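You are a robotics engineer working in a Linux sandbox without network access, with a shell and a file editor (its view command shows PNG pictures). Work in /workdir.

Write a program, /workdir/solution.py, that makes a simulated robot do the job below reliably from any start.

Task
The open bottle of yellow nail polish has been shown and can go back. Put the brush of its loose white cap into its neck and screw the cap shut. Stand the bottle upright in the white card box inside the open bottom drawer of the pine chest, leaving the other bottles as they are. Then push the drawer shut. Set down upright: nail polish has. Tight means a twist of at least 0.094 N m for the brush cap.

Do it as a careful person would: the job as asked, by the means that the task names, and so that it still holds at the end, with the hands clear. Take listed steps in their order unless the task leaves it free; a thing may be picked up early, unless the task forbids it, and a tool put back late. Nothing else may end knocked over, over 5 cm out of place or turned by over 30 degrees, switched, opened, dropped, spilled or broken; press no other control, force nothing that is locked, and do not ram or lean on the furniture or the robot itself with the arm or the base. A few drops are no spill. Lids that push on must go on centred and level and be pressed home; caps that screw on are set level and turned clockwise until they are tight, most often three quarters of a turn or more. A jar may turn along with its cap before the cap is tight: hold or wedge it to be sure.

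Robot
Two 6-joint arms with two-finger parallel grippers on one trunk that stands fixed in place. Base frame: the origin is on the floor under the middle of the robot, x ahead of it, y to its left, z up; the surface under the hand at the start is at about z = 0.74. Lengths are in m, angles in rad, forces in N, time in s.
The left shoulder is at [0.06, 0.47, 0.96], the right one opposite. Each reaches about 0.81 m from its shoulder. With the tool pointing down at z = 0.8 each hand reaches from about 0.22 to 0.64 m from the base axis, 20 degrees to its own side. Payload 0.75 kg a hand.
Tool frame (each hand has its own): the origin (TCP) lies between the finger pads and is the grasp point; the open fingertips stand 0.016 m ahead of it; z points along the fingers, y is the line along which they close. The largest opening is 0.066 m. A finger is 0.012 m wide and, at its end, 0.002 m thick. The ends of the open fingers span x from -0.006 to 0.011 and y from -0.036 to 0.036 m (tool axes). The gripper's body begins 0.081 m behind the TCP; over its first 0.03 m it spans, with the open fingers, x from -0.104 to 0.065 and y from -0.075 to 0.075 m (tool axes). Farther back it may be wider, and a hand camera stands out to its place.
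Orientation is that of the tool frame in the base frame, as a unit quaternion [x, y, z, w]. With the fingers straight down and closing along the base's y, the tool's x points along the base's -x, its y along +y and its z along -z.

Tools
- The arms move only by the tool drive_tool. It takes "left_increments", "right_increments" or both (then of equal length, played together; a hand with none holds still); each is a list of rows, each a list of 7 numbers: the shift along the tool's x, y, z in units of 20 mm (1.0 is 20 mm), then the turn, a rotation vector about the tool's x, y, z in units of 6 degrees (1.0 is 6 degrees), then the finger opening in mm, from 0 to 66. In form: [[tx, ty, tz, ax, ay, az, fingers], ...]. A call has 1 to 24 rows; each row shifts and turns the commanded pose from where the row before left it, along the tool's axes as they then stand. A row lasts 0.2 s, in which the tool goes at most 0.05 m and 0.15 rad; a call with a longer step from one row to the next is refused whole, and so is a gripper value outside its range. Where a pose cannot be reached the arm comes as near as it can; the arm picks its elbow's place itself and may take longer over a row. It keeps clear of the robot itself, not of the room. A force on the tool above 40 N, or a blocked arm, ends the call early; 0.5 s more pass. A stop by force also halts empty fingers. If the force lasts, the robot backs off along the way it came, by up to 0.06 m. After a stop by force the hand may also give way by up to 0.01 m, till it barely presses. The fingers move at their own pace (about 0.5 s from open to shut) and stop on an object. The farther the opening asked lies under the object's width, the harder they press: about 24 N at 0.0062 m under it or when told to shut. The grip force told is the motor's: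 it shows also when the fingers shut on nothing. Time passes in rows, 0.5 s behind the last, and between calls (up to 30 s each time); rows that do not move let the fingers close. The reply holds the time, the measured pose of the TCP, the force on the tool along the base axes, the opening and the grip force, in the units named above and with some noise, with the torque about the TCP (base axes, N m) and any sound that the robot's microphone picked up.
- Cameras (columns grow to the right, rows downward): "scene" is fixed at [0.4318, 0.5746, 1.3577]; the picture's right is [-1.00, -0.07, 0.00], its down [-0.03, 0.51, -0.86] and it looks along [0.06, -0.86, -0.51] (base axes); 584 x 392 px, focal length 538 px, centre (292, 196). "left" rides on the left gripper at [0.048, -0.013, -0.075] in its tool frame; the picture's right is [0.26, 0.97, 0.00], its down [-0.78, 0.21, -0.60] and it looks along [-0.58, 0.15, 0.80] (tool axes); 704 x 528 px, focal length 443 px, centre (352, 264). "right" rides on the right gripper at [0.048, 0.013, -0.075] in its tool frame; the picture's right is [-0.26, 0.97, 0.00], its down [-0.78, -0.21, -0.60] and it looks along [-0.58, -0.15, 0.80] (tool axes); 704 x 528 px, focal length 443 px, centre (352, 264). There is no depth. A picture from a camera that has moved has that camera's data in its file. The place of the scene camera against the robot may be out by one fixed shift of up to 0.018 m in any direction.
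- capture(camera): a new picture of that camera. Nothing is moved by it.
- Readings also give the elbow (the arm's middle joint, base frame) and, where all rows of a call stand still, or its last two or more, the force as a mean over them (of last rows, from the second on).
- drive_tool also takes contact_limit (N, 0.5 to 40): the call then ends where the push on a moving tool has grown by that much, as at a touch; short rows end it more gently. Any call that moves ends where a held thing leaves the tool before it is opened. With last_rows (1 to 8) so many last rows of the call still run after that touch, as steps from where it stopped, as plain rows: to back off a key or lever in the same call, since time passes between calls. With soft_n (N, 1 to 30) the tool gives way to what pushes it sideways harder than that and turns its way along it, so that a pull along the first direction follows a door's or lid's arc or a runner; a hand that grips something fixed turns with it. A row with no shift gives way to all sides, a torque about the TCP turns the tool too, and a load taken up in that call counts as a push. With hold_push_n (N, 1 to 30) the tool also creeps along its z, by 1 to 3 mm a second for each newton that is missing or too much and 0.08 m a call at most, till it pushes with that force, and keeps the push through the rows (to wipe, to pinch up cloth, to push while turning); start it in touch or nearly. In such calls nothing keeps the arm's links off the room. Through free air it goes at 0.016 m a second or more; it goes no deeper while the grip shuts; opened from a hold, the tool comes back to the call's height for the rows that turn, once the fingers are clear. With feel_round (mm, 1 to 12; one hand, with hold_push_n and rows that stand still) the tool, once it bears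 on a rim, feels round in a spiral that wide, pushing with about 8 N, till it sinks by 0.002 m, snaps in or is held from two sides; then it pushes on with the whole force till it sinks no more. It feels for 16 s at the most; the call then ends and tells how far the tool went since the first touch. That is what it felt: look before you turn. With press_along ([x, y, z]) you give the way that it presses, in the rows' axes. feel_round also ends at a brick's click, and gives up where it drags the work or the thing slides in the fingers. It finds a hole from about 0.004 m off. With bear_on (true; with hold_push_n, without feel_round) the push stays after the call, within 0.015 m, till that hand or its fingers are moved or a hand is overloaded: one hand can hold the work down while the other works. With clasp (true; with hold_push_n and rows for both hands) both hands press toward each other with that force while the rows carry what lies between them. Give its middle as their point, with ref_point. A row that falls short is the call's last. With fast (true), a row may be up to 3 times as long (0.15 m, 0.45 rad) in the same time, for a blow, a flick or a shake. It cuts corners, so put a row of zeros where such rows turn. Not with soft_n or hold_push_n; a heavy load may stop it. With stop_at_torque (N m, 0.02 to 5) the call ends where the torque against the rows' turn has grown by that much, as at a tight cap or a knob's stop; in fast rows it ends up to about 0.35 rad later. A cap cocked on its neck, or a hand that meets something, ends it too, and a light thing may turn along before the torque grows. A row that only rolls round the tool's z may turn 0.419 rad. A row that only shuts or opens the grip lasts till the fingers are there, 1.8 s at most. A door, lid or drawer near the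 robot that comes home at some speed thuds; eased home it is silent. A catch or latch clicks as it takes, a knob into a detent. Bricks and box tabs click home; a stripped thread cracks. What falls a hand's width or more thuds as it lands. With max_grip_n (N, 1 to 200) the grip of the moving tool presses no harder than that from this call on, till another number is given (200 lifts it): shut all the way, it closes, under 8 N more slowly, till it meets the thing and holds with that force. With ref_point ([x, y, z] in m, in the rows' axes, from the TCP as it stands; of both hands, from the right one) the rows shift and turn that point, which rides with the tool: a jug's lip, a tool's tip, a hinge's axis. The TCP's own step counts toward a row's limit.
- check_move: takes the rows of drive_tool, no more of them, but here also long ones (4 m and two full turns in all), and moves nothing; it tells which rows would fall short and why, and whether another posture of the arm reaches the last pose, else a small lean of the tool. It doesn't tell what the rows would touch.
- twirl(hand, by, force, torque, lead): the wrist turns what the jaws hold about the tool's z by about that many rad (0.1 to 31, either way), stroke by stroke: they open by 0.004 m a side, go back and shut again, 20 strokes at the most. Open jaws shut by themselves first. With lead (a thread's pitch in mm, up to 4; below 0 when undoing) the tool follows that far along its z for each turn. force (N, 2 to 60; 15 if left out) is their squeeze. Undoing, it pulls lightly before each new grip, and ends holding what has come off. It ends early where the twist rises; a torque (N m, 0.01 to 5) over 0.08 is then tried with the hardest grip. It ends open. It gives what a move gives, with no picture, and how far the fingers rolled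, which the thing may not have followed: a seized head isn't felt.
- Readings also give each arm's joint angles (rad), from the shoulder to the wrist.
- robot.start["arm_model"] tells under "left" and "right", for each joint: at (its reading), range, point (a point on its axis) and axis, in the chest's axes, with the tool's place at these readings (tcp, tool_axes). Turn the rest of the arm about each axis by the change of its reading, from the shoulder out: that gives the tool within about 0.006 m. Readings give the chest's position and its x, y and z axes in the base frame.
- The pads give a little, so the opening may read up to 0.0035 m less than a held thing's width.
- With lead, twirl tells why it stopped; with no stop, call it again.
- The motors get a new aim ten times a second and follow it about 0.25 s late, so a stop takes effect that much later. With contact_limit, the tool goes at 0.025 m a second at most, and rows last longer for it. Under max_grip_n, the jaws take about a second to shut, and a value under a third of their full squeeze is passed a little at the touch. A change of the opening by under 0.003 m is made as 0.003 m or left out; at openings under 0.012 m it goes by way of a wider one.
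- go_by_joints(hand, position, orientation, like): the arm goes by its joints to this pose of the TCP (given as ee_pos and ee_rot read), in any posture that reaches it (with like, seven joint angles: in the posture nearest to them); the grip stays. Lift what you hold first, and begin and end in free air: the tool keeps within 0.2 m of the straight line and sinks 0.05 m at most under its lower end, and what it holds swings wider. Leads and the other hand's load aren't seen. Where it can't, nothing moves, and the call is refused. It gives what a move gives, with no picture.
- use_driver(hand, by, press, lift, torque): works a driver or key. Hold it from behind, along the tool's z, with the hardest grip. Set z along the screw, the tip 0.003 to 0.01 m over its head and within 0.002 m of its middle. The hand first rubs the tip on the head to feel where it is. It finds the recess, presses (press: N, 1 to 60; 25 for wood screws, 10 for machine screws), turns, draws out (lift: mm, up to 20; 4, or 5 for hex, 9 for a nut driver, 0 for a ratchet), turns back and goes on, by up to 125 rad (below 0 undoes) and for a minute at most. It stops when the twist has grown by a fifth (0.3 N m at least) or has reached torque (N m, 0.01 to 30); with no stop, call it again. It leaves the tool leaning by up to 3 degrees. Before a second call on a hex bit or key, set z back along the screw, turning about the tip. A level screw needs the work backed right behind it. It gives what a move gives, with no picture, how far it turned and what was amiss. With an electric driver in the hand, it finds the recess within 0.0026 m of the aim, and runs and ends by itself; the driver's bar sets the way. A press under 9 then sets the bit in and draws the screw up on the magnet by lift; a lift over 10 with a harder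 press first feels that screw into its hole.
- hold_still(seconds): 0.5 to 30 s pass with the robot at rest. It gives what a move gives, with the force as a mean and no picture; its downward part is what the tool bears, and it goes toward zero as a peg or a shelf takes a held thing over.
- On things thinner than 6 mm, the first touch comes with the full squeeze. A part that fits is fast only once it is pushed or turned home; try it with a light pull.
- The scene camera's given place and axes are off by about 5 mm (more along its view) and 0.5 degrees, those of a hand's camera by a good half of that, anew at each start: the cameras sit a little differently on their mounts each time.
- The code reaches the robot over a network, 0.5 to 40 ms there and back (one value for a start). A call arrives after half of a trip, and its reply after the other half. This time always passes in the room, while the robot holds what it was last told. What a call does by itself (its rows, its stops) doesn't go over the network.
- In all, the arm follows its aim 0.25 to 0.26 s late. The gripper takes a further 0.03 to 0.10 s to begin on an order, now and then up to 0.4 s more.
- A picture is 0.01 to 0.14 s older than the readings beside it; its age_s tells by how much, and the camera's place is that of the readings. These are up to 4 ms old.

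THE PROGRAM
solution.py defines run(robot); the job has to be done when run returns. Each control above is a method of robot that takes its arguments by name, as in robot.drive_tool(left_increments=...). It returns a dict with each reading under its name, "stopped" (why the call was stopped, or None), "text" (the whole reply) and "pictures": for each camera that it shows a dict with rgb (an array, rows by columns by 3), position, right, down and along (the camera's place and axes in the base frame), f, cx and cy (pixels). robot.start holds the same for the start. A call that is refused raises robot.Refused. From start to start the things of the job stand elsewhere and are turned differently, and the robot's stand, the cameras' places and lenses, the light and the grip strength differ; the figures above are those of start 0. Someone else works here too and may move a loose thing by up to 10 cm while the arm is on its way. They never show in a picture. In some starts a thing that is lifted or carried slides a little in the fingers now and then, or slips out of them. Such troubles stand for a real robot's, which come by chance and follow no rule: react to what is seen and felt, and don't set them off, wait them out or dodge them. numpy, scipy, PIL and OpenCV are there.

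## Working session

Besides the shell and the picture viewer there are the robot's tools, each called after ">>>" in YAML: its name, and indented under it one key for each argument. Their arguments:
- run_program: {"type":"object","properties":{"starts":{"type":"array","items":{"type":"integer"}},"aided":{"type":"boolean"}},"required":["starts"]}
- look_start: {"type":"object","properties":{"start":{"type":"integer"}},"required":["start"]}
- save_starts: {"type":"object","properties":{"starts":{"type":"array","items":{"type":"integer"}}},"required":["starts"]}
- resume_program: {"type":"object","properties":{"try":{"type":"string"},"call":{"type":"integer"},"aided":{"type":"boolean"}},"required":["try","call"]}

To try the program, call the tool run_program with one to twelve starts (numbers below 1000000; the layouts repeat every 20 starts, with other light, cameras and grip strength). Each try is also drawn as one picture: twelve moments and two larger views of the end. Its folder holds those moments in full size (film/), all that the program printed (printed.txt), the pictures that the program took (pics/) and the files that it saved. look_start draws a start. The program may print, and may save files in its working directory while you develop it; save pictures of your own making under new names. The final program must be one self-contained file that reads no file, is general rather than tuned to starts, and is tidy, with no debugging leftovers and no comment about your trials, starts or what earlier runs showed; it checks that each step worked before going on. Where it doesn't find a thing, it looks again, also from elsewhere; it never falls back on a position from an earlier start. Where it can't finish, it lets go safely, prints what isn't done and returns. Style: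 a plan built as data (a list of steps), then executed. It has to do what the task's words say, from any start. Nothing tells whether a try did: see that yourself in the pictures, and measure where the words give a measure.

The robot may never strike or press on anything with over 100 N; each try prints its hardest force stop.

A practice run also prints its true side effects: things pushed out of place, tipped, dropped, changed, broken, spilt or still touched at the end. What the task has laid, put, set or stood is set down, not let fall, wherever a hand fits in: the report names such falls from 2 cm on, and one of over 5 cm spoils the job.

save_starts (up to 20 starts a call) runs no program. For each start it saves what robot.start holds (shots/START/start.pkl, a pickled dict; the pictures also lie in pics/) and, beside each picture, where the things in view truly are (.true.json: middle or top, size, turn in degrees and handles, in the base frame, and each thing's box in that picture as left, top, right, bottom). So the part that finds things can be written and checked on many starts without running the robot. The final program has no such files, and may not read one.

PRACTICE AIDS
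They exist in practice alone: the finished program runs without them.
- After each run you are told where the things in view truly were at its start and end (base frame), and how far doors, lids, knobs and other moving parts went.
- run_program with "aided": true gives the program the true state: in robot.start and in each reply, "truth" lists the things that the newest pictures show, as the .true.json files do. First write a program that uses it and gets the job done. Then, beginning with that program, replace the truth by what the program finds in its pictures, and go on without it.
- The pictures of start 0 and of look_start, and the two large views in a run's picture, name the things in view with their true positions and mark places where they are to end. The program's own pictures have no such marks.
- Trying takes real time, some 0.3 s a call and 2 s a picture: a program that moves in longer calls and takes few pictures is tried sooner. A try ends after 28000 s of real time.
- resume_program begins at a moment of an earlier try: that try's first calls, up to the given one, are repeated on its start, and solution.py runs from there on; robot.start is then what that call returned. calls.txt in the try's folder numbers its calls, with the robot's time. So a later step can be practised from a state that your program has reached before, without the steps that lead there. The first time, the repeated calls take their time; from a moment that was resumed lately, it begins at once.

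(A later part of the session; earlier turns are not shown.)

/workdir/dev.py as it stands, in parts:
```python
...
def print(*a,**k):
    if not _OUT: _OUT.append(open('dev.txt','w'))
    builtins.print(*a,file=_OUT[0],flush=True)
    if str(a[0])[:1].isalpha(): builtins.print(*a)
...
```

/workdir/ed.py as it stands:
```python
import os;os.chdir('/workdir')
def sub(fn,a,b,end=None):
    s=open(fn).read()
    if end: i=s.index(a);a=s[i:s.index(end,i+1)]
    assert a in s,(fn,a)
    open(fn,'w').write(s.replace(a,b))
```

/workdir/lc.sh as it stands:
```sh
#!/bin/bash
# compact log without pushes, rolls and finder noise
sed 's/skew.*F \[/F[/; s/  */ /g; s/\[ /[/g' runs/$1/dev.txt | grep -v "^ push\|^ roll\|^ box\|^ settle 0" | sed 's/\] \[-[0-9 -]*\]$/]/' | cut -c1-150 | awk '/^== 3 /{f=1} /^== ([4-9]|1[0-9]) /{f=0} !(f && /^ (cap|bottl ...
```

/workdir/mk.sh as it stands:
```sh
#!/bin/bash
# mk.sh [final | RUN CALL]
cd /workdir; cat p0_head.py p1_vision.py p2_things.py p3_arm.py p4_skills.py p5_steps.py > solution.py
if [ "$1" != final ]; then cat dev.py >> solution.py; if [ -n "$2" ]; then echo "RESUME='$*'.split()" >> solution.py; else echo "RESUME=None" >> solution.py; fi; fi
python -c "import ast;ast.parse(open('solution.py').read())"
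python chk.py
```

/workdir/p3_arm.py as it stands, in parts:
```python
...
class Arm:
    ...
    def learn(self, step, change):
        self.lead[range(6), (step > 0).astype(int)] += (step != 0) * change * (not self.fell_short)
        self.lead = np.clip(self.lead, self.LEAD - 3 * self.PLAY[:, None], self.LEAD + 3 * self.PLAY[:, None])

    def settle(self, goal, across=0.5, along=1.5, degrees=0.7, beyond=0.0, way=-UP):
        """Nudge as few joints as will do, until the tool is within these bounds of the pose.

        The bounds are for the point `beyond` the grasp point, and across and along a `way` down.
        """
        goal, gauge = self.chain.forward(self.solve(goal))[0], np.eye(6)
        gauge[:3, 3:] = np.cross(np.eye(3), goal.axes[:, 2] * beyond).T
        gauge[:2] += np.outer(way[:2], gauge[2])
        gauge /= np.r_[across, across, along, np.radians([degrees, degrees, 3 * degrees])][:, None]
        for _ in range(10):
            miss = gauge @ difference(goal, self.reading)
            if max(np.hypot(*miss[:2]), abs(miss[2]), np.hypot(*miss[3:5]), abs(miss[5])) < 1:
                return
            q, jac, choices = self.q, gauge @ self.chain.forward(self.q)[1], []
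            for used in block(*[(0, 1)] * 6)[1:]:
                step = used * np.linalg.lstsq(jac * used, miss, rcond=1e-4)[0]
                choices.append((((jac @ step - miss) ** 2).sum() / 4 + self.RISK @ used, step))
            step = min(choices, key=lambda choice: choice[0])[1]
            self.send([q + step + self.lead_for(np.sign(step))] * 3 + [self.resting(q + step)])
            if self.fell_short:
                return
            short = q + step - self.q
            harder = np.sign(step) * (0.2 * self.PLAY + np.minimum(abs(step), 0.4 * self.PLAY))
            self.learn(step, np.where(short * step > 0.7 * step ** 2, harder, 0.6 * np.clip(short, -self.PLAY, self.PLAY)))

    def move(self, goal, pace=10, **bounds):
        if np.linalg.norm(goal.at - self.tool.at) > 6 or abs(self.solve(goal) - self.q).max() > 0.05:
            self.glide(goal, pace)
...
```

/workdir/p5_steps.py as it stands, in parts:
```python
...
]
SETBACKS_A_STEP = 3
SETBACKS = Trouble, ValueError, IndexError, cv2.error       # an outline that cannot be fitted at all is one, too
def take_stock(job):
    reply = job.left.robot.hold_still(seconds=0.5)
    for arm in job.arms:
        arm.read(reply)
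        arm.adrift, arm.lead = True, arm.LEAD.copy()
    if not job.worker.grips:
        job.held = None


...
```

```bash
cd /workdir && ./lc.sh 042_start203 | sed -n '/== 4 /,/== 12 /p' | head -120; grep -n "push\|STOP" runs/042_start203/dev.txt | cut -c1-150 | tail -70
```

```text
== 4 pick up what has fallen over: call 42 t 535.2
 look 12 call 49 r [352.3 -170.7 863.3] yaw -158 w 40.0 F[-3.8 -5.6 -4.4] Tz 0.04 G 0 | B[420 -160 753] y-51.0 t90 C[430 -152 753] y129.0 t90
 lying 0.70 [450.2 -145.9 750.9] rel [46.7 -6.6 143.6] lean 89.4 yaw -13
 look 13 call 52 r [385.8 -173.3 807.7] yaw -159 w 40.0 F[3.2 6.1 0.5] Tz -0.04 G 0 | B[420 -160 753] y-51.0 t90 C[430 -152 753] y129.0 t90
 lying 0.59 [453.2 -145.8 757.6] rel [46.2 -9.5 74.7] lean 84.7 yaw -6
 settle 10 [-0.1 -2.6 -2.1] -> [1.2 -1.7 -0.7]
 look 14 call 65 r [399.4 -173.5 782.5] yaw -159 w 40.0 F[-4.9 0.1 2.1] Tz -0.09 G 0 | B[420 -160 753] y-51.0 t90 C[430 -152 753] y129.0 t90
 lying 0.58 [453.8 -146. 755.8] rel [44.8 -10.8 48. ] lean 85.8 yaw -5
 settle 10 [1.4 -2.4 -0.8] -> [1. -1.3 -0. ]
 settle 6 [5.4 1.8 11.2] -> [2.3 -0.9 2.5]
 settle 10 [-3.8 -0.9 0.9] -> [-3.2 -0.5 0.1]
 look 15 call 107 l [280.3 -5.7 866.6] yaw -98 w 39.8 F[-3.5 8.5 -0.9] Tz -0.02 G 0 | B[282 4 753] y-21.0 t90 C[287 17 753] y159.0 t90
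 lying 0.73 [291.9 42.4 748.8] rel [47.6 5.6 118.5] lean 93.4 yaw -75
 look 16 call 110 l [275.1 -3.8 805.4] yaw -108 w 39.8 F[3. -9. 2.] Tz -0.00 G 0 | B[282 4 753] y-21.0 t90 C[287 17 753] y159.0 t90
 lying 0.68 [292.5 44.5 757. ] rel [51.2 1.4 48.5] lean 86.3 yaw 69
 settle 1 [1. -2.3 -1.1] -> [-0.2 -0.7 -1. ]
 look 17 call 114 l [277.9 -1.3 781.1] yaw -107 w 39.8 F[4.4 -9. 0.9] Tz -0.04 G 0 | B[282 4 753] y-21.0 t90 C[287 17 753] y159.0 t90
 lying 0.66 [292.9 44.4 756.9] rel [48.2 0.9 24. ] lean 86.2 yaw 88
 settle 1 [0. -1.3 0.6] -> [0.7 -0.5 0.2]
== 5 bring it upright: call 118 t 666.1
 settle 1 [0.2 -0.9 4.7] -> [0.3 0.1 0.9]
 look 18 call 128 r [320.4 -16.5 1081.9] yaw 130 w 44.4 F[-1.3 -1.2 -0.6] Tz 0.00 G 0 | B[293 -1 932] y171.0 t4 C[293 -1 945] y-42.0 t4
 cap 0.87 [287.3 -6.1 978. ] rel [-25.7 27.9 102.8] lean 3.1 yaw -0
 look 19 call 131 r [320.6 -16.7 1081.8] yaw 130 w 44.4 F[-1.6 -2. -1.5] Tz -0.01 G 0 | B[302 5 933] y171.0 t2 C[302 5 946] y-42.0 t2
 cap 0.95 [298. 0. 977.5] rel [-23.6 15.9 104.2] lean 1.1 yaw 0
 settle 10 [-4.9 2. -13.3] -> [-3.9 2.9 -15.2]
 look 20 call 144 r [302. -2.7 1023.1] yaw 129 w 44.4 F[-11.2 -19.2 -8.8] Tz 0.03 G 0 | B[303 5 934] y171.0 t2 C[303 5 947] y-42.0 t2
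 cap 0.97 [299.3 2.1 977.4] rel [-5.8 -1. 45.6] lean 0.7 yaw 0
 settle 10 [-2.6 4.5 0. ] -> [-3.4 4.3 -7.1]
 look 21 call 157 r [303.3 -1.5 975.6] yaw 131 w 44.4 F[-5.1 -9.1 -6.8] Tz 0.04 G 0 | B[303 5 934] y171.0 t2 C[303 5 947] y-42.0 t2
 cap 0.93 [300.9 3.3 978.3] rel [-5.3 -1.3 -2.8] lean 1.1 yaw 0
 settle 10 [-4. 4.4 -7.8] -> [-3.3 3.8 -6.5]
 look 22 call 170 r [304.3 -0.2 975.2] yaw 130 w 44.4 F[-5.3 -7.8 -6.8] Tz 0.00 G 0 | B[303 5 935] y171.0 t2 C[303 5 948] y-42.0 t2
 cap 0.92 [300.8 3.4 978.3] rel [-5. 0.4 -3.1] lean 0.9 yaw -0
 settle 10 [-5.1 4.3 -10.6] -> [-3.5 4.1 -3.7]
 look 23 call 183 r [304.2 -0.4 972.4] yaw 131 w 44.4 F[-4.9 -9.1 -6.9] Tz -0.01 G 0 | B[303 5 935] y171.0 t2 C[303 5 948] y-42.0 t2
 cap 0.96 [300.9 3.5 978.6] rel [-5.1 0. -6.2] lean 1.1 yaw 0
 settle 10 [-2.9 4.1 -5.9] -> [-4.7 3.9 -6.9]
 look 24 call 196 r [305.6 -0.4 975.5] yaw 131 w 44.4 F[5.5 9.1 3.2] Tz 0.00 G 0 | B[303 5 935] y171.0 t1 C[303 5 948] y-42.0 t1
 cap 0.92 [300.9 3.6 978.9] rel [-6.1 0.9 -3.4] lean 1.0 yaw -0
Could not bring it upright: the fingers do not line up with the cap
== 3 find the bottle and its cap: call 197 t 780.8
 look 25 call 214 r [298.4 -170.5 1047.3] yaw 90 w 44.4 F[-3. -4.2 -5.2] Tz 0.03 G 0 | B[274 -4 753] y121.0 t90 C[263 -11 753] y-59.0 t90
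 cap 0.60 [514.2 145.5 794.4] rel [-361. -217. 181.7] lean 0.6 yaw 0
 lying 0.94 [229.7 -28.2 749. ] rel [-200.1 66.9 263.5] lean 90.7 yaw 71
== 4 pick up what has fallen over: call 214 t 822.6
 look 26 call 219 l [272.4 -4. 871.5] yaw 31 w 39.8 F[-7. 14. -1.5] Tz -0.01 G 0 | B[274 -4 753] y121.0 t90 C[263 -11 753] y-59.0 t90
 lying 0.75 [236.4 -25.8 753.1] rel [42.1 -1. 118.3] lean 92.4 yaw 99
 look 27 call 222 l [278.2 1.4 806.4] yaw 33 w 39.8 F[-0.4 1.5 -2.2] Tz -0.03 G 0 | B[274 -4 753] y121.0 t90 C[263 -11 753] y-59.0 t90
 lying 0.71 [238. -26.7 753.9] rel [49. -1.8 52.5] lean 90.2 yaw 115
 settle 3 [0.4 0.4 2.8] -> [0.3 0.8 -1.4]
 look 28 call 228 l [279.1 -0.4 781.9] yaw 33 w 39.8 F[-2.5 2.8 1.8] Tz -0.01 G 0 | B[274 -4 753] y121.0 t90 C[263 -11 753] y-59.0 t90
 lying 0.71 [238.2 -27.7 756. ] rel [49. -0.8 26.2] lean 88.5 yaw 159
 settle 3 [2. 0.4 2.2] -> [0.1 -0.2 -0.2]
== 5 bring it upright: call 234 t 855.4
 settle 1 [2.1 1.2 5.7] -> [-1. -1.4 3.7]
 look 29 call 243 r [315.1 -17.3 1064.3] yaw 132 w 44.4 F[-8.9 -16.4 -10.6] Tz -0.00 G 0 | B[294 -5 925] y170.0 t4 C[293 -6 938] y-43.0 t4
 cap 0.89 [284.6 -6.6 957.3] rel [-24.7 24.3 106.2] lean 24.1 yaw 3
 look 30 call 246 r [315.3 -16.9 1064.9] yaw 132 w 44.4 F[-6.3 -10.9 -6.7] Tz -0.02 G 0 | B[318 -6 950] y172.0 t24 C[314 -4 962] y-44.0 t24
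 cap 0.83 [300.7 -3.6 994.4] rel [-17.2 7.8 70.8] lean 18.1 yaw 1
 settle 2 [1.7 0.4 3.5] -> [-0. -0.4 0.9]
 look 31 call 251 r [315.5 -16.7 1065.2] yaw 132 w 44.4 F[-4. -6.9 -4.2] Tz 0.01 G 0 | B[305 3 930] y171.0 t6 C[304 4 944] y-41.0 t6
 cap 0.96 [297.9 2.5 974.3] rel [-22.9 8. 91.4] lean 5.0 yaw 0
 settle 1 [-0.8 -0.1 3.4] -> [0.6 -0.3 1.9]
 settle 1 [0.1 1. 7.7] -> [-0.3 1. 2.3]
 look 32 call 257 r [300.4 -1. 1007.6] yaw 132 w 44.4 F[-2.2 -2. 0.3] Tz -0.02 G 0 | B[305 3 934] y171.0 t2 C[304 3 947] y-41.0 t2
 cap 0.97 [301.2 1. 978. ] rel [-1. -2.2 29.6] lean 0.3 yaw -0
 settle 6 [0.1 2.9 6. ] -> [0.2 -0.1 0.4]
 look 33 call 266 r [300.9 1.4 966.8] yaw 132 w 44.4 F[4. 7. 5.5] Tz -0.04 G 0 | B[305 3 933] y171.0 t1 C[305 3 946] y-41.0 t1
 cap 0.93 [302.8 1.9 976.9] rel [0.9 -1.7 -10.1] lean 0.4 yaw -0
 settle 4 [1.8 0.6 0.1] -> [0.2 -0.3 0.3]
 look 34 call 272 r [302.5 2.3 966.5] yaw 132 w 44.4 F[0.4 1.6 3.7] Tz -0.02 G 0 | B[305 3 934] y171.0 t1 C[305 3 947] y-41.0 t1
 cap 0.93 [302.7 1.8 977.3] rel [0.5 0.2 -10.8] lean 0.4 yaw -0
== 14 tighten the cap: call 273 t 914.5
 look 35 call 282 r [302.5 2.6 968.1] yaw -164 w 43.9 F[-0.5 1.4 2.5] Tz 0.01 G 0 | B[305 3 934] y171.0 t1 C[304 3 947] y-41.0 t1
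 cap 0.80 [302. 1.5 978. ] rel [-0.8 1. -9.9] lean 0.4 yaw -0
 settle 3 [-0.5 -1.2 -0.1] -> [-0.2 -0.2 -0.2]
 look 36 call 287 r [302.3 1.6 968.2] yaw -164 w 43.9 F[-3.7 -6.4 -1.2] Tz -0.06 G 0 | B[305 3 934] y171.0 t1 C[304 2 948] y-41.0 t1
 cap 0.83 [302.1 1.3 978.2] rel [-0.3 0.3 -10. ] lean 0.5 yaw -0
== 15 take the bottle back: call 291 t 937.3
 look 37 call 294 r [301.8 1. 966.5] yaw 176 w 43.7 F[5. 10.9 4.9] Tz 0.06 G 0 | B[304 2 934] y171.0 t1 C[304 2 948] y-41.0 t1
 cap 0.90 [301.5 1.5 978.2] rel [-0.4 -0.3 -11.7] lean 0.3 yaw -0
 settle 10 [-0.2 -0.4 8.6] -> [-0.2 -0.3 -1. ]
 look 38 call 307 r [301.7 1.6 969.2] yaw 180 w 43.7 F[1. 3. 0.1] Tz 0.04 G 0 | B[304 2 935] y171.0 t1 C[304 2 948] y-41.0 t1
 cap 0.88 [301.4 0.6 977.4] rel [0.5 0.9 -8.2] lean 0.5 yaw -0
 settle 5 [-0.4 -1. -1.8] -> [0.2 -0.1 1.4]
 look 39 call 314 r [301. 0.7 965.5] yaw -180 w 43.7 F[6.4 14.2 3.7] Tz 0.01 G 0 | B[304 2 935] y171.0 t1 C[304 2 948] y-41.0 t1
 cap 0.91 [301.4 0.9 977.7] rel [1.6 -0.1 -12.1] lean 0.5 yaw -0
 look 40 call 321 r [300.4 0.8 965.4] yaw -180 w 16.6 F[1.5 3.6 0.3] Tz 0.02 G 20 | B[304 3 935] y171.0 t2 C[303 3 948] y-41.0 t2
 cap 0.93 [300.8 0.9 976.9] rel [1.6 -0.1 -11.4] lean 0.3 yaw 0
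 bottle 0.89 [300.7 0.9 909.6] rel [-5.1 -0.1 55.6] lean 0.5 yaw -8
== 16 stand the bottle in the card box: call 321 t 976.9
 look 41 call 325 r [491. -180. 1013.8] yaw -180 w 16.6 F[17.3 11.8 5.7] Tz 0.05 G 20 | B[493 -179 983] y171.0 t1 C[493 -179 996] y-42.0 t1
 cap 0.89 [491.4 -179.8 1025. ] rel [1.4 -0.1 -11.2] lean 0.2 yaw 0
 settle 2 [1.8 -0.2 3.2] -> [0.9 -0.9 -0.6]
 look 42 call 330 r [488.7 -177.8 903.9] yaw -180 w 16.6 F[12.8 7.3 0.8] Tz 0.04 G 20 | B[490 -177 873] y172.0 t1 C[490 -176 886] y-40.0 t1
 cap 0.92 [489. -177.6 915.2] rel [1.4 -0.1 -11.2] lean 0.2 yaw -0
 look 43 call 333 r [489.7 -178.8 868.4] yaw -180 w 16.6 F[3.9 2.6 -1.9] Tz 0.07 G 20 | 
 cap 0.85 [490.2 -178.7 879.7] rel [1.5 -0.1 -11.3] lean 0.5 yaw -0
== 17 see that the bottle stands in the box: call 335 t 1003.9
 look 44 call 338 r [490.3 -179. 921.5] yaw -180 w 29.7 F[6. 4.1 1.3] Tz 0.01 G 0 | 
 cap 0.97 [489.9 -177.6 869.6] rel [-6. -1.3 51.5] lean 0.6 yaw -0
== 18 push the drawer shut: call 339 t 1011.9
 settle 1 [-1.4 -1.9 -3.7] -> [0.3 -2.7 -1.2]
STOP stopped in row 19 (right hand): the force on the tool changed by as much as was asked; the commanded pose now lies on the row's line, as far alon
 look 45 call 358 r [199.8 -264.9 1016.8] yaw 0 w 65.8 F[-0.5 0.2 -1.3] Tz -0.02 G 0 | 
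 look 46 call 361 r [180.5 -255.5 984.6] yaw -0 w 65.8 F[0.9 3.7 -0.3] Tz -0.01 G 0 | 
Could not push the drawer shut: the drawer's front is not flush with the chest
== 18 push the drawer shut: call 362 t 1079.0
 settle 1 [0.8 1.3 3.9] -> [1.5 -0.1 0.6]
STOP stopped in row 22 (right hand): the force on the tool changed by as much as was asked; the commanded pose now lies on the row's line, as far alon
 look 47 call 398 r [424.1 -266.5 1014.3] yaw -0 w 65.8 F[6.4 5.6 2.8] Tz -0.03 G 0 | 
== 19 take the hands away: call 398 t 1225.7
The bottle is shut tight and stands in the card box, and the drawer is shut.
END call 401 t 1232.3
192:== 18 push the drawer shut: call 339 t 1011.9
193:  push [ 297.4 -303.4 1056.3] [1.5, 0.8, 2.6]
194:  push [ 297.7 -303.1 1056.2] [2.2, 1.2, 3.0]
195:  push [ 350.4 -308.1 1002. ] [9.0, 9.2, -4.6]
196:  push [ 382.2 -307.6  883.9] [1.9, 2.1, -6.0]
197:  push [ 380.5 -306.8  881.4] [3.3, 6.4, -5.6]
199:  push [ 392.3 -309.5  879.7] [-4.8, -3.3, 5.0]
200:  push [ 404.2 -309.7  880. ] [-7.9, -6.0, 7.4]
201:  push [ 416.3 -310.3  879.2] [-9.7, -6.1, 9.6]
202:  push [ 424.6 -309.7  878. ] [-19.5, -7.0, 9.0]
203:  push [ 438.6 -309.7  877.2] [-17.9, -5.8, 6.8]
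204:  push [ 446.3 -310.   876.9] [-2.1, -3.5, 5.8]
205:STOP stopped in row 19 (right hand): the force on the tool changed by as much as was asked; the commanded pose now lies on the row's line, as far 
206:  push [ 446.3 -310.   876.8] [0.4, 2.8, -6.5]
207:  push [ 377.8 -311.2  892.1] [-1.9, -0.9, 3.5]
208:  push [ 307.8 -312.9  966.9] [0.5, 2.8, -4.2]
209:  push [ 298.7 -299.4 1047.1] [-4.1, -2.2, -8.2]
210:  push [ 298.3 -300.  1047.7] [-5.1, -2.4, -7.6]
211:  push [ 200.2 -264.1 1017.2] [2.9, 6.2, 2.2]
212:  push [ 199.8 -264.9 1016.8] [-0.5, 0.2, -1.3]
214:  push [ 180.5 -255.4  984.7] [1.8, 4.6, 0.6]
215:  push [ 180.5 -255.5  984.6] [0.9, 3.7, -0.3]
217:Could not push the drawer shut: the drawer's front is not flush with the chest
218:  push [ 180.5 -255.5  984.6] [1.0, 3.6, 0.8]
219:== 18 push the drawer shut: call 362 t 1079.0
220:  push [ 179.8 -255.9  984.2] [-1.6, 4.3, -0.7]
221:  push [ 298.8 -299.4 1046.8] [-10.2, -7.2, -6.8]
222:  push [ 298.9 -299.3 1046.8] [2.7, 2.4, 1.8]
223:  push [ 298.8 -299.3 1046.7] [1.9, 1.7, 2.0]
224:  push [ 351.  -307.9  997.8] [8.1, 10.4, -6.2]
225:  push [ 416.2 -310.5  876.3] [3.5, 2.3, -7.9]
226:  push [ 415.5 -309.1  879.6] [-0.1, 2.2, 0.1]
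228:  push [ 430.2 -308.1  880. ] [-7.5, -4.8, 5.7]
229:  push [ 441.5 -307.7  879.7] [-7.2, -5.6, 6.6]
230:  push [ 450.8 -307.4  879.4] [-19.2, -7.1, 9.4]
231:  push [ 463.  -307.   878.7] [-20.8, -8.6, 8.8]
232:  push [ 475.1 -306.8  878.2] [-20.4, -5.8, 9.5]
233:  push [ 487.  -306.9  877.7] [-20.8, -5.8, 9.2]
234:  push [ 498.7 -306.9  877.5] [-20.7, -5.4, 9.3]
235:  push [ 511.2 -307.   877.5] [-21.5, -5.5, 8.7]
236:  push [ 523.  -307.2  877.5] [-21.4, -5.4, 8.2]
237:  push [ 535.6 -307.2  877.5] [-21.6, -6.0, 10.0]
238:  push [ 546.8 -307.1  877.3] [-22.2, -4.8, 9.3]
239:  push [ 560.8 -307.4  876.8] [-21.0, -4.0, 8.6]
240:  push [ 572.3 -307.3  876.6] [-22.0, -4.5, 9.0]
241:  push [ 585.3 -307.3  876.8] [-22.9, -6.2, 8.7]
242:  push [ 597.3 -307.3  876.3] [-23.9, -5.5, 8.6]
243:  push [ 609.2 -307.3  876.3] [-23.5, -5.1, 8.8]
244:  push [ 621.  -307.4  876.1] [-24.4, -5.4, 8.2]
245:  push [ 633.  -307.1  875.5] [-24.6, -3.8, 7.7]
246:  push [ 645.8 -307.4  875.4] [-24.7, -3.4, 8.5]
247:  push [ 656.9 -307.2  875.2] [-24.8, -3.6, 8.7]
248:  push [ 667.5 -306.9  874.8] [-2.8, 0.4, -0.1]
249:STOP stopped in row 22 (right hand): the force on the tool changed by as much as was asked; the commanded pose now lies on the row's line, as far 
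250:  push [ 667.5 -306.8  874.8] [-1.0, 0.4, 4.3]
251:  push [ 596.4 -310.4  878.5] [-3.5, -1.7, -2.0]
252:  push [ 525.7 -311.3  947.3] [-3.2, -2.8, -4.9]
253:  push [ 301.  -300.5 1044.1] [2.3, 1.5, -8.2]
254:  push [ 300.9 -300.5 1045.7] [4.5, 2.5, -4.4]
255:  push [ 424.1 -266.4 1014.3] [6.5, 5.6, 2.1]
256:  push [ 424.1 -266.5 1014.3] [6.4, 5.6, 2.8]
```

```bash
cd /workdir && grep -n "settle\|look\|==\|SHORT" runs/042_start203/dev.txt | cut -c1-170 | sed -n '1,60p'; sed -n '40,75p' runs/042_start203/calls.txt | cut -c1-200
```

```text
1:== 0 get the hands ready: call 0 t 0
2: look 0 call 5 l [277.8 311.7 985.7] yaw 35 w 65.5 skew [0. 0. 0.] F [-1.   1.  -5.2] Tz 0.00 G 0 | B[ 420 -160  753] y-51.0 t90 C[ 430 -152  753] y129.0 t90
4: look 1 call 10 r [ 299.4 -303.1 1048.9] yaw 90 w 66.0 skew [0. 0. 0.] F [-4.4 -5.2 -7.2] Tz -0.02 G 0 | B[ 420 -160  753] y-51.0 t90
6:== 1 find the drawer: call 10 t 484.6
7: look 2 call 13 r [ 337.3 -429.7 1116.7] yaw 69 w 66.0 skew [0. 0. 0.] F [-1.8  0.  -1. ] Tz 0.02 G 0 | B[ 420 -160  753] y-51.0 t90
12: look 3 call 16 r [ 360.6 -374.2 1062.3] yaw 90 w 66.0 skew [-4.4  0.2  0. ] F [ 0.8  1.5 -2. ] Tz 0.04 G 0 | B[ 420 -160  753] y-51.0 t90
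14: look 4 call 19 r [ 362.2 -225.  1065.4] yaw 90 w 66.0 skew [-4.5 -0.4 -0. ] F [-0.1  0.  -0.3] Tz -0.01 G 0 | B[ 420 -160  753] y-51.0 t90
16:== 2 find a place in the card box: call 19 t 495.1
17: look 5 call 22 r [ 480.1 -316.1 1037.7] yaw 90 w 66.0 skew [-3.8 -2.1  2.6] F [4.1 0.4 3. ] Tz 0.02 G 0 | B[ 420 -160  753] y-51.0 t90
30:== 3 find the bottle and its cap: call 22 t 498.3
31: look 6 call 25 r [ 301.6 -170.9 1043.5] yaw 90 w 66.0 skew [-3.8 -2.1  2.6] F [ 3.4  2.4 -2.2] Tz 0.03 G 0 | B[ 420 -160  753] y-51.0 t90 C[ 430 -152  753] y129.0 t90
39: look 7 call 28 r [ 269.2 -120.3 1018.5] yaw 34 w 66.0 skew [-3.8 -2.1  2.6] F [-1.5 -2.9 -3.2] Tz 0.04 G 0 | B[ 420 -160  753] y-51.0 t90 C[ 430 -152  753] y129.0 t90
46: look 8 call 31 r [ 330.2  -89.5 1000.2] yaw 149 w 66.0 skew [-3.8 -2.1  2.6] F [3.4 5.2 1. ] Tz 0.04 G 0 | B[ 420 -160  753] y-51.0 t90 C[ 430 -152  753] y129.0 t90
49: look 9 call 34 r [ 300.5 -328.3 1057.4] yaw 90 w 66.0 skew [-3.8 -2.1  2.6] F [-2.7 -1.3 -8.1] Tz -0.04 G 0 | B[ 420 -160  753] y-51.0 t90
57: look 10 call 37 r [ 287.6  -39.2 1002.7] yaw 90 w 66.0 skew [-3.8 -2.1  2.6] F [4.  9.2 5. ] Tz -0.02 G 0 | B[ 420 -160  753] y-51.0 t90 C[ 430 -152  753] y129.0 t90
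62: look 11 call 42 l [ 301.1  220.2 1026.3] yaw -90 w 65.5 skew [0. 0. 0.] F [ 6.  -8.8  3.6] Tz -0.01 G 0 | B[ 420 -160  753] y-51.0 t90
65:== 4 pick up what has fallen over: call 42 t 535.2
66:  settle 0 [1.1 0.7 0.8] -> [1.1 0.7 0.8] [ -2   2 -34  -2 -18   5  -6   3  -7   7   0   1]
67: look 12 call 49 r [ 352.3 -170.7  863.3] yaw -158 w 40.0 skew [-3.8 -2.1  2.6] F [-3.8 -5.6 -4.4] Tz 0.04 G 0 | B[ 420 -160  753] y-51.0 t90 C[ 430 -152  753] y129.0 
69:  settle 0 [-1.5 -2.4 -2.6] -> [-1.5 -2.4 -2.6] [ -3   2 -34  -1 -15   5  -6   3  -7   7   0   2]
70: look 13 call 52 r [ 385.8 -173.3  807.7] yaw -159 w 40.0 skew [-3.8 -2.1  2.6] F [3.2 6.1 0.5] Tz -0.04 G 0 | B[ 420 -160  753] y-51.0 t90 C[ 430 -152  753] y129.0 t9
72:  settle 10 [-0.1 -2.6 -2.1] -> [ 1.2 -1.7 -0.7] [-10   2 -34   2 -15   4  -5   3  -5   8  -4   2]
73: look 14 call 65 r [ 399.4 -173.5  782.5] yaw -159 w 40.0 skew [-3.8 -2.1  2.6] F [-4.9  0.1  2.1] Tz -0.09 G 0 | B[ 420 -160  753] y-51.0 t90 C[ 430 -152  753] y129.0
75:  settle 10 [ 1.4 -2.4 -0.8] -> [ 1.  -1.3 -0. ] [-10   2 -34   3 -16   3  -4   3  -2   6  -4   2]
76:  settle 6 [ 5.4  1.8 11.2] -> [ 2.3 -0.9  2.5] [-10   2 -47   3 -30   3  -9   1  -4   9  -1   3]
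77:  settle 10 [-3.8 -0.9  0.9] -> [-3.2 -0.5  0.1] [-10  10 -47  -1 -26   4  -9   1  -2   7   0   7]
78:  settle 0 [ 0.2 -1.3  3.3] -> [ 0.2 -1.3  3.3] [ -2   4 -26  -5  -8   7  -5   4  -5   3  -2   4]
79: look 15 call 107 l [280.3  -5.7 866.6] yaw -98 w 39.8 skew [0. 0. 0.] F [-3.5  8.5 -0.9] Tz -0.02 G 0 | B[282   4 753] y-21.0 t90 C[287  17 753] y159.0 t90
81:  settle 0 [ 1.2 -0.4  1.8] -> [ 1.2 -0.4  1.8] [ -2   4 -26  -7  -8   6  -5   4  -5   3  -4   4]
82: look 16 call 110 l [275.1  -3.8 805.4] yaw -108 w 39.8 skew [0. 0. 0.] F [ 3. -9.  2.] Tz -0.00 G 0 | B[282   4 753] y-21.0 t90 C[287  17 753] y159.0 t90
84:  settle 1 [ 1.  -2.3 -1.1] -> [-0.2 -0.7 -1. ] [ -2   4 -26  -3  -8   3  -5   4  -7   3  -4   3]
85: look 17 call 114 l [277.9  -1.3 781.1] yaw -107 w 39.8 skew [0. 0. 0.] F [ 4.4 -9.   0.9] Tz -0.04 G 0 | B[282   4 753] y-21.0 t90 C[287  17 753] y159.0 t90
87:  settle 1 [ 0.  -1.3  0.6] -> [ 0.7 -0.5  0.2] [ -2   3 -26  -2 -11   3  -5   4  -5   3  -4   3]
88:== 5 bring it upright: call 118 t 666.1
89:  settle 1 [ 0.2 -0.9  4.7] -> [0.3 0.1 0.9] [ -2   4 -32  -6 -11   3  -5   5  -3   1  -6   2]
90: look 18 call 128 r [ 320.4  -16.5 1081.9] yaw 130 w 44.4 skew [-3.8 -2.1  2.6] F [-1.3 -1.2 -0.6] Tz 0.00 G 0 | B[293  -1 932] y171.0 t4 C[293  -1 945] y-42.0 t4
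92:  settle 0 [ 1.9 -0.5  1.5] -> [ 1.9 -0.5  1.5] [ -3   4 -32  -3 -14   3  -3   5  -3   3  -6   2]
93: look 19 call 131 r [ 320.6  -16.7 1081.8] yaw 130 w 44.4 skew [-3.8 -2.1  2.6] F [-1.6 -2.  -1.5] Tz -0.01 G 0 | B[302   5 933] y171.0 t2 C[302   5 946] y-42.0 t2
95:  settle 10 [ -4.9   2.  -13.3] -> [ -3.9   2.9 -15.2] [ -9  10 -44  -7  -9  30 -11  -3 -19  -3 -17   4]
96: look 20 call 144 r [ 302.    -2.7 1023.1] yaw 129 w 44.4 skew [-3.8 -2.1  2.6] F [-11.2 -19.2  -8.8] Tz 0.03 G 0 | B[303   5 934] y171.0 t2 C[303   5 947] y-42.0 t2
98:  settle 10 [-2.6  4.5  0. ] -> [-3.4  4.3 -7.1] [ -9  10 -44  -7  -9  30 -11   0 -19  -3 -23   4]
99: look 21 call 157 r [303.3  -1.5 975.6] yaw 131 w 44.4 skew [-3.8 -2.1  2.6] F [-5.1 -9.1 -6.8] Tz 0.04 G 0 | B[303   5 934] y171.0 t2 C[303   5 947] y-42.0 t2
101:  settle 10 [-4.   4.4 -7.8] -> [-3.3  3.8 -6.5] [ -9  10 -44  -7  -9  30 -11   0 -19  -3 -23   4]
102: look 22 call 170 r [304.3  -0.2 975.2] yaw 130 w 44.4 skew [-3.8 -2.1  2.6] F [-5.3 -7.8 -6.8] Tz 0.00 G 0 | B[303   5 935] y171.0 t2 C[303   5 948] y-42.0 t2
104:  settle 10 [ -5.1   4.3 -10.6] -> [-3.5  4.1 -3.7] [ -9  10 -44  -6  -9  30 -11   0 -19  -3 -23   4]
105: look 23 call 183 r [304.2  -0.4 972.4] yaw 131 w 44.4 skew [-3.8 -2.1  2.6] F [-4.9 -9.1 -6.9] Tz -0.01 G 0 | B[303   5 935] y171.0 t2 C[303   5 948] y-42.0 t2
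107:  settle 10 [-2.9  4.1 -5.9] -> [-4.7  3.9 -6.9] [ -9  10 -44  -4  -9  30  -9  -1 -19  -3 -23   4]
108: look 24 call 196 r [305.6  -0.4 975.5] yaw 131 w 44.4 skew [-3.8 -2.1  2.6] F [5.5 9.1 3.2] Tz 0.00 G 0 | B[303   5 935] y171.0 t1 C[303   5 948] y-42.0 t1
111:== 3 find the bottle and its cap: call 197 t 780.8
112: look 25 call 214 r [ 298.4 -170.5 1047.3] yaw 90 w 44.4 skew [-3.8 -2.1  2.6] F [-3.  -4.2 -5.2] Tz 0.03 G 0 | B[274  -4 753] y121.0 t90 C[263 -11 753] y-59.0 t90
119:== 4 pick up what has fallen over: call 214 t 822.6
120:  settle 0 [ 0.2 -1.  -0.9] -> [ 0.2 -1.  -0.9] [ -7   3 -39  -2  -4   8  -1   6  -9   5  -9   4]
121: look 26 call 219 l [272.4  -4.  871.5] yaw 31 w 39.8 skew [0. 0. 0.] F [-7.  14.  -1.5] Tz -0.01 G 0 | B[274  -4 753] y121.0 t90 C[263 -11 753] y-59.0 t90
123:  settle 0 [-0.8  0.3  4.8] -> [-0.8  0.3  4.8] [ -6   3 -39  -8  -4  11  -1   6  -9   5  -9   5]
124: look 27 call 222 l [278.2   1.4 806.4] yaw 33 w 39.8 skew [0. 0. 0.] F [-0.4  1.5 -2.2] Tz -0.03 G 0 | B[274  -4 753] y121.0 t90 C[263 -11 753] y-59.0 t90
126:  settle 3 [0.4 0.4 2.8] -> [ 0.3  0.8 -1.4] [ -7   3 -39 -12   0  17  -1   6 -13   3  -9   5]
127: look 28 call 228 l [279.1  -0.4 781.9] yaw 33 w 39.8 skew [0. 0. 0.] F [-2.5  2.8  1.8] Tz -0.01 G 0 | B[274  -4 753] y121.0 t90 C[263 -11 753] y-59.0 t90
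129:  settle 3 [2.  0.4 2.2] -> [ 0.1 -0.2 -0.2] [ -6   3 -39 -15   4  19  -1   6 -13   0  -9   5]
130:== 5 bring it upright: call 234 t 855.4
131:  settle 1 [2.1 1.2 5.7] -> [-1.  -1.4  3.7] [ -7   1 -46 -15   6  15  -2   6  -9   2  -6   5]
40 54.8 s drive_tool
41 56.2 s drive_tool
42 57.2 s hold_still
43 57.2 s capture
44 59.5 s drive_tool
45 62.5 s drive_tool
46 63.5 s hold_still
47 63.5 s capture
48 65.5 s drive_tool
49 67.6 s drive_tool
50 68.6 s hold_still
51 68.6 s capture
52 71.6 s drive_tool
53 72.9 s drive_tool
54 73.9 s hold_still
55 74.0 s capture
56 76.6 s drive_tool
57 78.0 s drive_tool
58 79.3 s drive_tool
59 80.6 s drive_tool
60 81.9 s drive_tool
61 83.2 s drive_tool
62 84.2 s hold_still
63 84.3 s capture
64 86.8 s drive_tool
65 87.8 s hold_still
66 87.8 s capture
67 89.6 s drive_tool
68 90.9 s drive_tool
69 92.2 s drive_tool
70 93.5 s drive_tool
71 94.8 s drive_tool
72 96.2 s drive_tool
73 97.5 s drive_tool
74 98.8 s drive_tool
75 100.1 s drive_tool
```

```bash
cd /workdir && ls runs/042_start203 | head -50; sed -n '448,462p' runs/042_start203/calls.txt
```

```text
calls.txt
dev.txt
film
film.png
job0.pkl
job10.pkl
job118.pkl
job19.pkl
job197.pkl
job214.pkl
job22.pkl
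job234.pkl
job273.pkl
job291.pkl
job321.pkl
job335.pkl
job339.pkl
job362.pkl
job398.pkl
job42.pkl
log.pkl
pics
printed.txt
solution.py
448 687.4 s drive_tool
449 691.2 s drive_tool
450 692.2 s hold_still
451 692.2 s capture
452 694.6 s drive_tool
453 695.6 s hold_still
454 695.6 s capture
455 699.2 s drive_tool
456 700.6 s drive_tool
457 701.9 s drive_tool
458 703.4 s drive_tool
459 704.8 s drive_tool
460 706.2 s drive_tool
461 707.5 s drive_tool
462 708.8 s drive_tool
```

```bash
cd /workdir && cat > solution.py <<'E'
def run(robot):
    print(robot.start['text'][:3000])
E
```

```text
(no output)
```

>>> resume_program:
  try: "042_start203"
  call: 455

```text
start 203: the program ran to its end; ended at 699 s after 0 calls; force stops 0; side effects: polish lemon is still touched; picture: runs/043_start203/film.png
truly, at the start (base frame, m): nail polish bottle middle [0.323, -0.094, 0.765], turned 21.0 degrees; white card box top [0.485, -0.202, 0.802], turned -93.0 degrees; bottom drawer middle [0.593, -0.248, 0.831], slid to 0.253 (shut 0.0, open 0.27); brush cap middle [0.495, -0.362, 0.836], turned -60.0 degrees; brush cap middle [0.467, -0.279, 0.84], turned -94.0 degrees; brush cap middle [0.495, -0.271, 0.84], turned -94.0 degrees; brush cap middle [0.28, 0.0, 0.769], turned -90.0 degrees; brush cap middle [0.531, -0.319, 0.833], turned -120.0 degrees; brush cap middle [0.544, -0.362, 0.833], turned -90.0 degrees; brush cap middle [0.539, -0.294, 0.833], turned -50.0 degrees; brush cap middle [0.542, -0.266, 0.843], turned -98.0 degrees; nail polish bottle middle [0.495, -0.362, 0.823], turned -60.0 degrees; brush cap middle [0.557, -0.313, 0.833], turned -90.0 degrees; nail polish bottle middle [0.467, -0.279, 0.827], turned -94.0 degrees;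 brush cap middle [0.576, -0.344, 0.834], turned -90.0 degrees; nail polish bottle middle [0.495, -0.271, 0.827], turned -94.0 degrees
truly, at the end (base frame, m): nail polish bottle middle [0.303, 0.003, 0.928], turned 169.0 degrees; bottom drawer middle [0.595, -0.248, 0.831], slid to 0.2517 (shut 0.0, open 0.27); brush cap middle [0.303, 0.002, 0.941], turned -43.0 degrees; swatch plate middle [0.4, 0.04, 0.745], turned -90.0 degrees; buffing block middle [0.48, 0.04, 0.752], turned -86.0 degrees; brush cap middle [0.567, -0.122, 0.843], turned -70.0 degrees; brush cap middle [0.553, -0.153, 0.843], turned -105.0 degrees; nail polish bottle middle [0.567, -0.122, 0.824], turned -70.0 degrees; nail polish bottle middle [0.553, -0.153, 0.824], turned -105.0 degrees; brush cap middle [0.562, -0.182, 0.843], turned -85.0 degrees; brush cap middle [0.547, -0.211, 0.843], turned -80.0 degrees; nail polish bottle middle [0.562, -0.182, 0.824], turned -85.0 degrees; nail polish bottle middle [0.547, -0.211, 0.824], turned -80.0 degrees; brush cap middle [0.617, -0.126, 0.843], turned -78.0 degrees; nail dryer switch middle [0.555, 0.19, 0.758], turned to -11.0 degrees (shut -11.0, open 11.0); brush cap middle [0.609, -0.158, 0.839], turned -96.0 degrees
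truly, parts that move: bottom drawer slides from 0 (shut) to 270 (open) mm: 253 at the start, 251.7 to 253 on the way, 251.7 at the end; dryer fan turns from 0 (shut) to 360 (open) degrees: 0 at the start, 0 to 0 on the way, 0 at the end; mix key slides from 0 (shut) to 2 (open) mm: -0 at the start, -0 to -0 on the way, -0 at the end; nail dryer switch turns from -11 (shut) to 11 (open) degrees: -11 at the start, -11 to -11 on the way, -11 at the end
clock: 699.0
left_ee_pos: [0.31, 0.0125, 0.9309]
left_ee_rot: [0.465, -0.531, 0.443, 0.552]
left_ft_force: [3.1, -2.6, -2.2]
left_torque: [0.08, -0.04, 0.01]
left_grip_width: 0.0251
left_grasp_force: 20.1
left_joint angles: [0.742, 0.586, 0.0, 1.951, 2.056, 1.264, 0.569]
left_elbow: [0.219, 0.324, 1.1771]
right_ee_pos: [0.3035, -0.0017, 1.0209]
right_ee_rot: [0.896, -0.443, -0.027, -0.023]
right_ft_force: [-3.9, -5.8, -3.7]
right_torque: [0.16, -0.18, -0.08]
right_grip_width: 0.0444
right_grasp_force: 0.1
right_joint angles: [1.07, 0.623, 0.0, 0.775, 0.054, 1.7, -1.145]
right_elbow: [0.1672, -0.2741, 1.1691]
right joints allow a turn about the tool's z of: [4.189, -1.92]
chest position: [-0.0002, -0.0001, 0.9599]
chest axes: [[1.0, 0.0, 0.0], [0.0, 1.0, 0.0], [0.0, 0.0, 1.0]]
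```

```bash
cd /workdir && python - <<'E'
import glob,re,numpy as np,collections
tot=0;out=[]
for f in sorted(glob.glob('runs/0[3-4]*/dev.txt')):
    step=''
    for l in open(f):
        if l.startswith('=='): step=l[3:30].strip()
        m=re.match(r'\s+settle (\d+) \[(.*?)\] -> \[(.*?)\] \[(.*)\]',l)
        if m:
            tot+=1
            r=np.array(m[3].split(),float)
            if int(m[1])>=10 and np.linalg.norm(r)>2.5: out.append((f[5:-8],step,r,m[4]))
print(tot,len(out))
for o in out: print(*o)
E
```

```text
796 10
036_start109 4 pick up what has fallen o [-1.4 -0.1 -4.9]  -2   9 -32  15 -11   8  -4  11 -19  -7  -5   5
037_start148 10 make room around the bot [-3.3 -4.  -6.8]  -4   1 -48  42 -16   7  -1   3  -7   0  -6   1
039_start206 9 set the cap on the neck: [ 0.   0.2 -2.8]  -2   3 -44 -12 -14   7  -5   5  -2   8  -3   5
039_start206 11 screw the cap down: call [-1.1 -1.7 -1.8]  -4   3 -53  -7  -5  21  -3   4 -16  -3  -5   3
042_start203 4 pick up what has fallen o [-3.2 -0.5  0.1] -10  10 -47  -1 -26   4  -9   1  -2   7   0   7
042_start203 5 bring it upright: call 11 [ -3.9   2.9 -15.2]  -9  10 -44  -7  -9  30 -11  -3 -19  -3 -17   4
042_start203 5 bring it upright: call 11 [-3.4  4.3 -7.1]  -9  10 -44  -7  -9  30 -11   0 -19  -3 -23   4
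042_start203 5 bring it upright: call 11 [-3.3  3.8 -6.5]  -9  10 -44  -7  -9  30 -11   0 -19  -3 -23   4
042_start203 5 bring it upright: call 11 [-3.5  4.1 -3.7]  -9  10 -44  -6  -9  30 -11   0 -19  -3 -23   4
042_start203 5 bring it upright: call 11 [-4.7  3.9 -6.9]  -9  10 -44  -4  -9  30  -9  -1 -19  -3 -23   4
```

```bash
cd /workdir && python - <<'E'
from ed import *
sub('p3_arm.py','''            self.learn(step, np.where(short * step > 0.7 * step ** 2, harder, 0.6 * np.clip(short, -self.PLAY, self.PLAY)))
''','''            self.learn(step, np.where(short * step > 0.7 * step ** 2, harder, 0.6 * np.clip(short, -self.PLAY, self.PLAY)))
        if np.linalg.norm(goal.at - self.reading.at) > 3:
            self.forget()
''')
sub('p3_arm.py','''    def settle(self, goal''','''    def forget(self):
        """Trust neither the learnt leads nor the commanded pose any longer."""
        self.adrift, self.lead = True, self.LEAD.copy()

    def settle(self, goal''')
sub('p5_steps.py','''        arm.adrift, arm.lead = True, arm.LEAD.copy()
''','''        arm.forget()
''')
sub('p5_steps.py','SETBACKS_A_STEP = 3','SETBACKS_A_STEP = 4')
E
./mk.sh final; grep -n "print(" solution.py; awk 'length>128' solution.py; wc -l solution.py; mkdir -p old/v44; cp p*.py old/v44/; cp solution.py old/solution_044.py
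```

```text
1476:    print("Not done: " + "; ".join(step.name for step in steps if step.needed(job)))
1483:            print(f"Could not let go: {trouble}")
1496:            print(f"Could not {step.name}: {trouble}")
1503:    print("The bottle is shut tight and stands in the card box, and the drawer is shut.")
1507 solution.py
```

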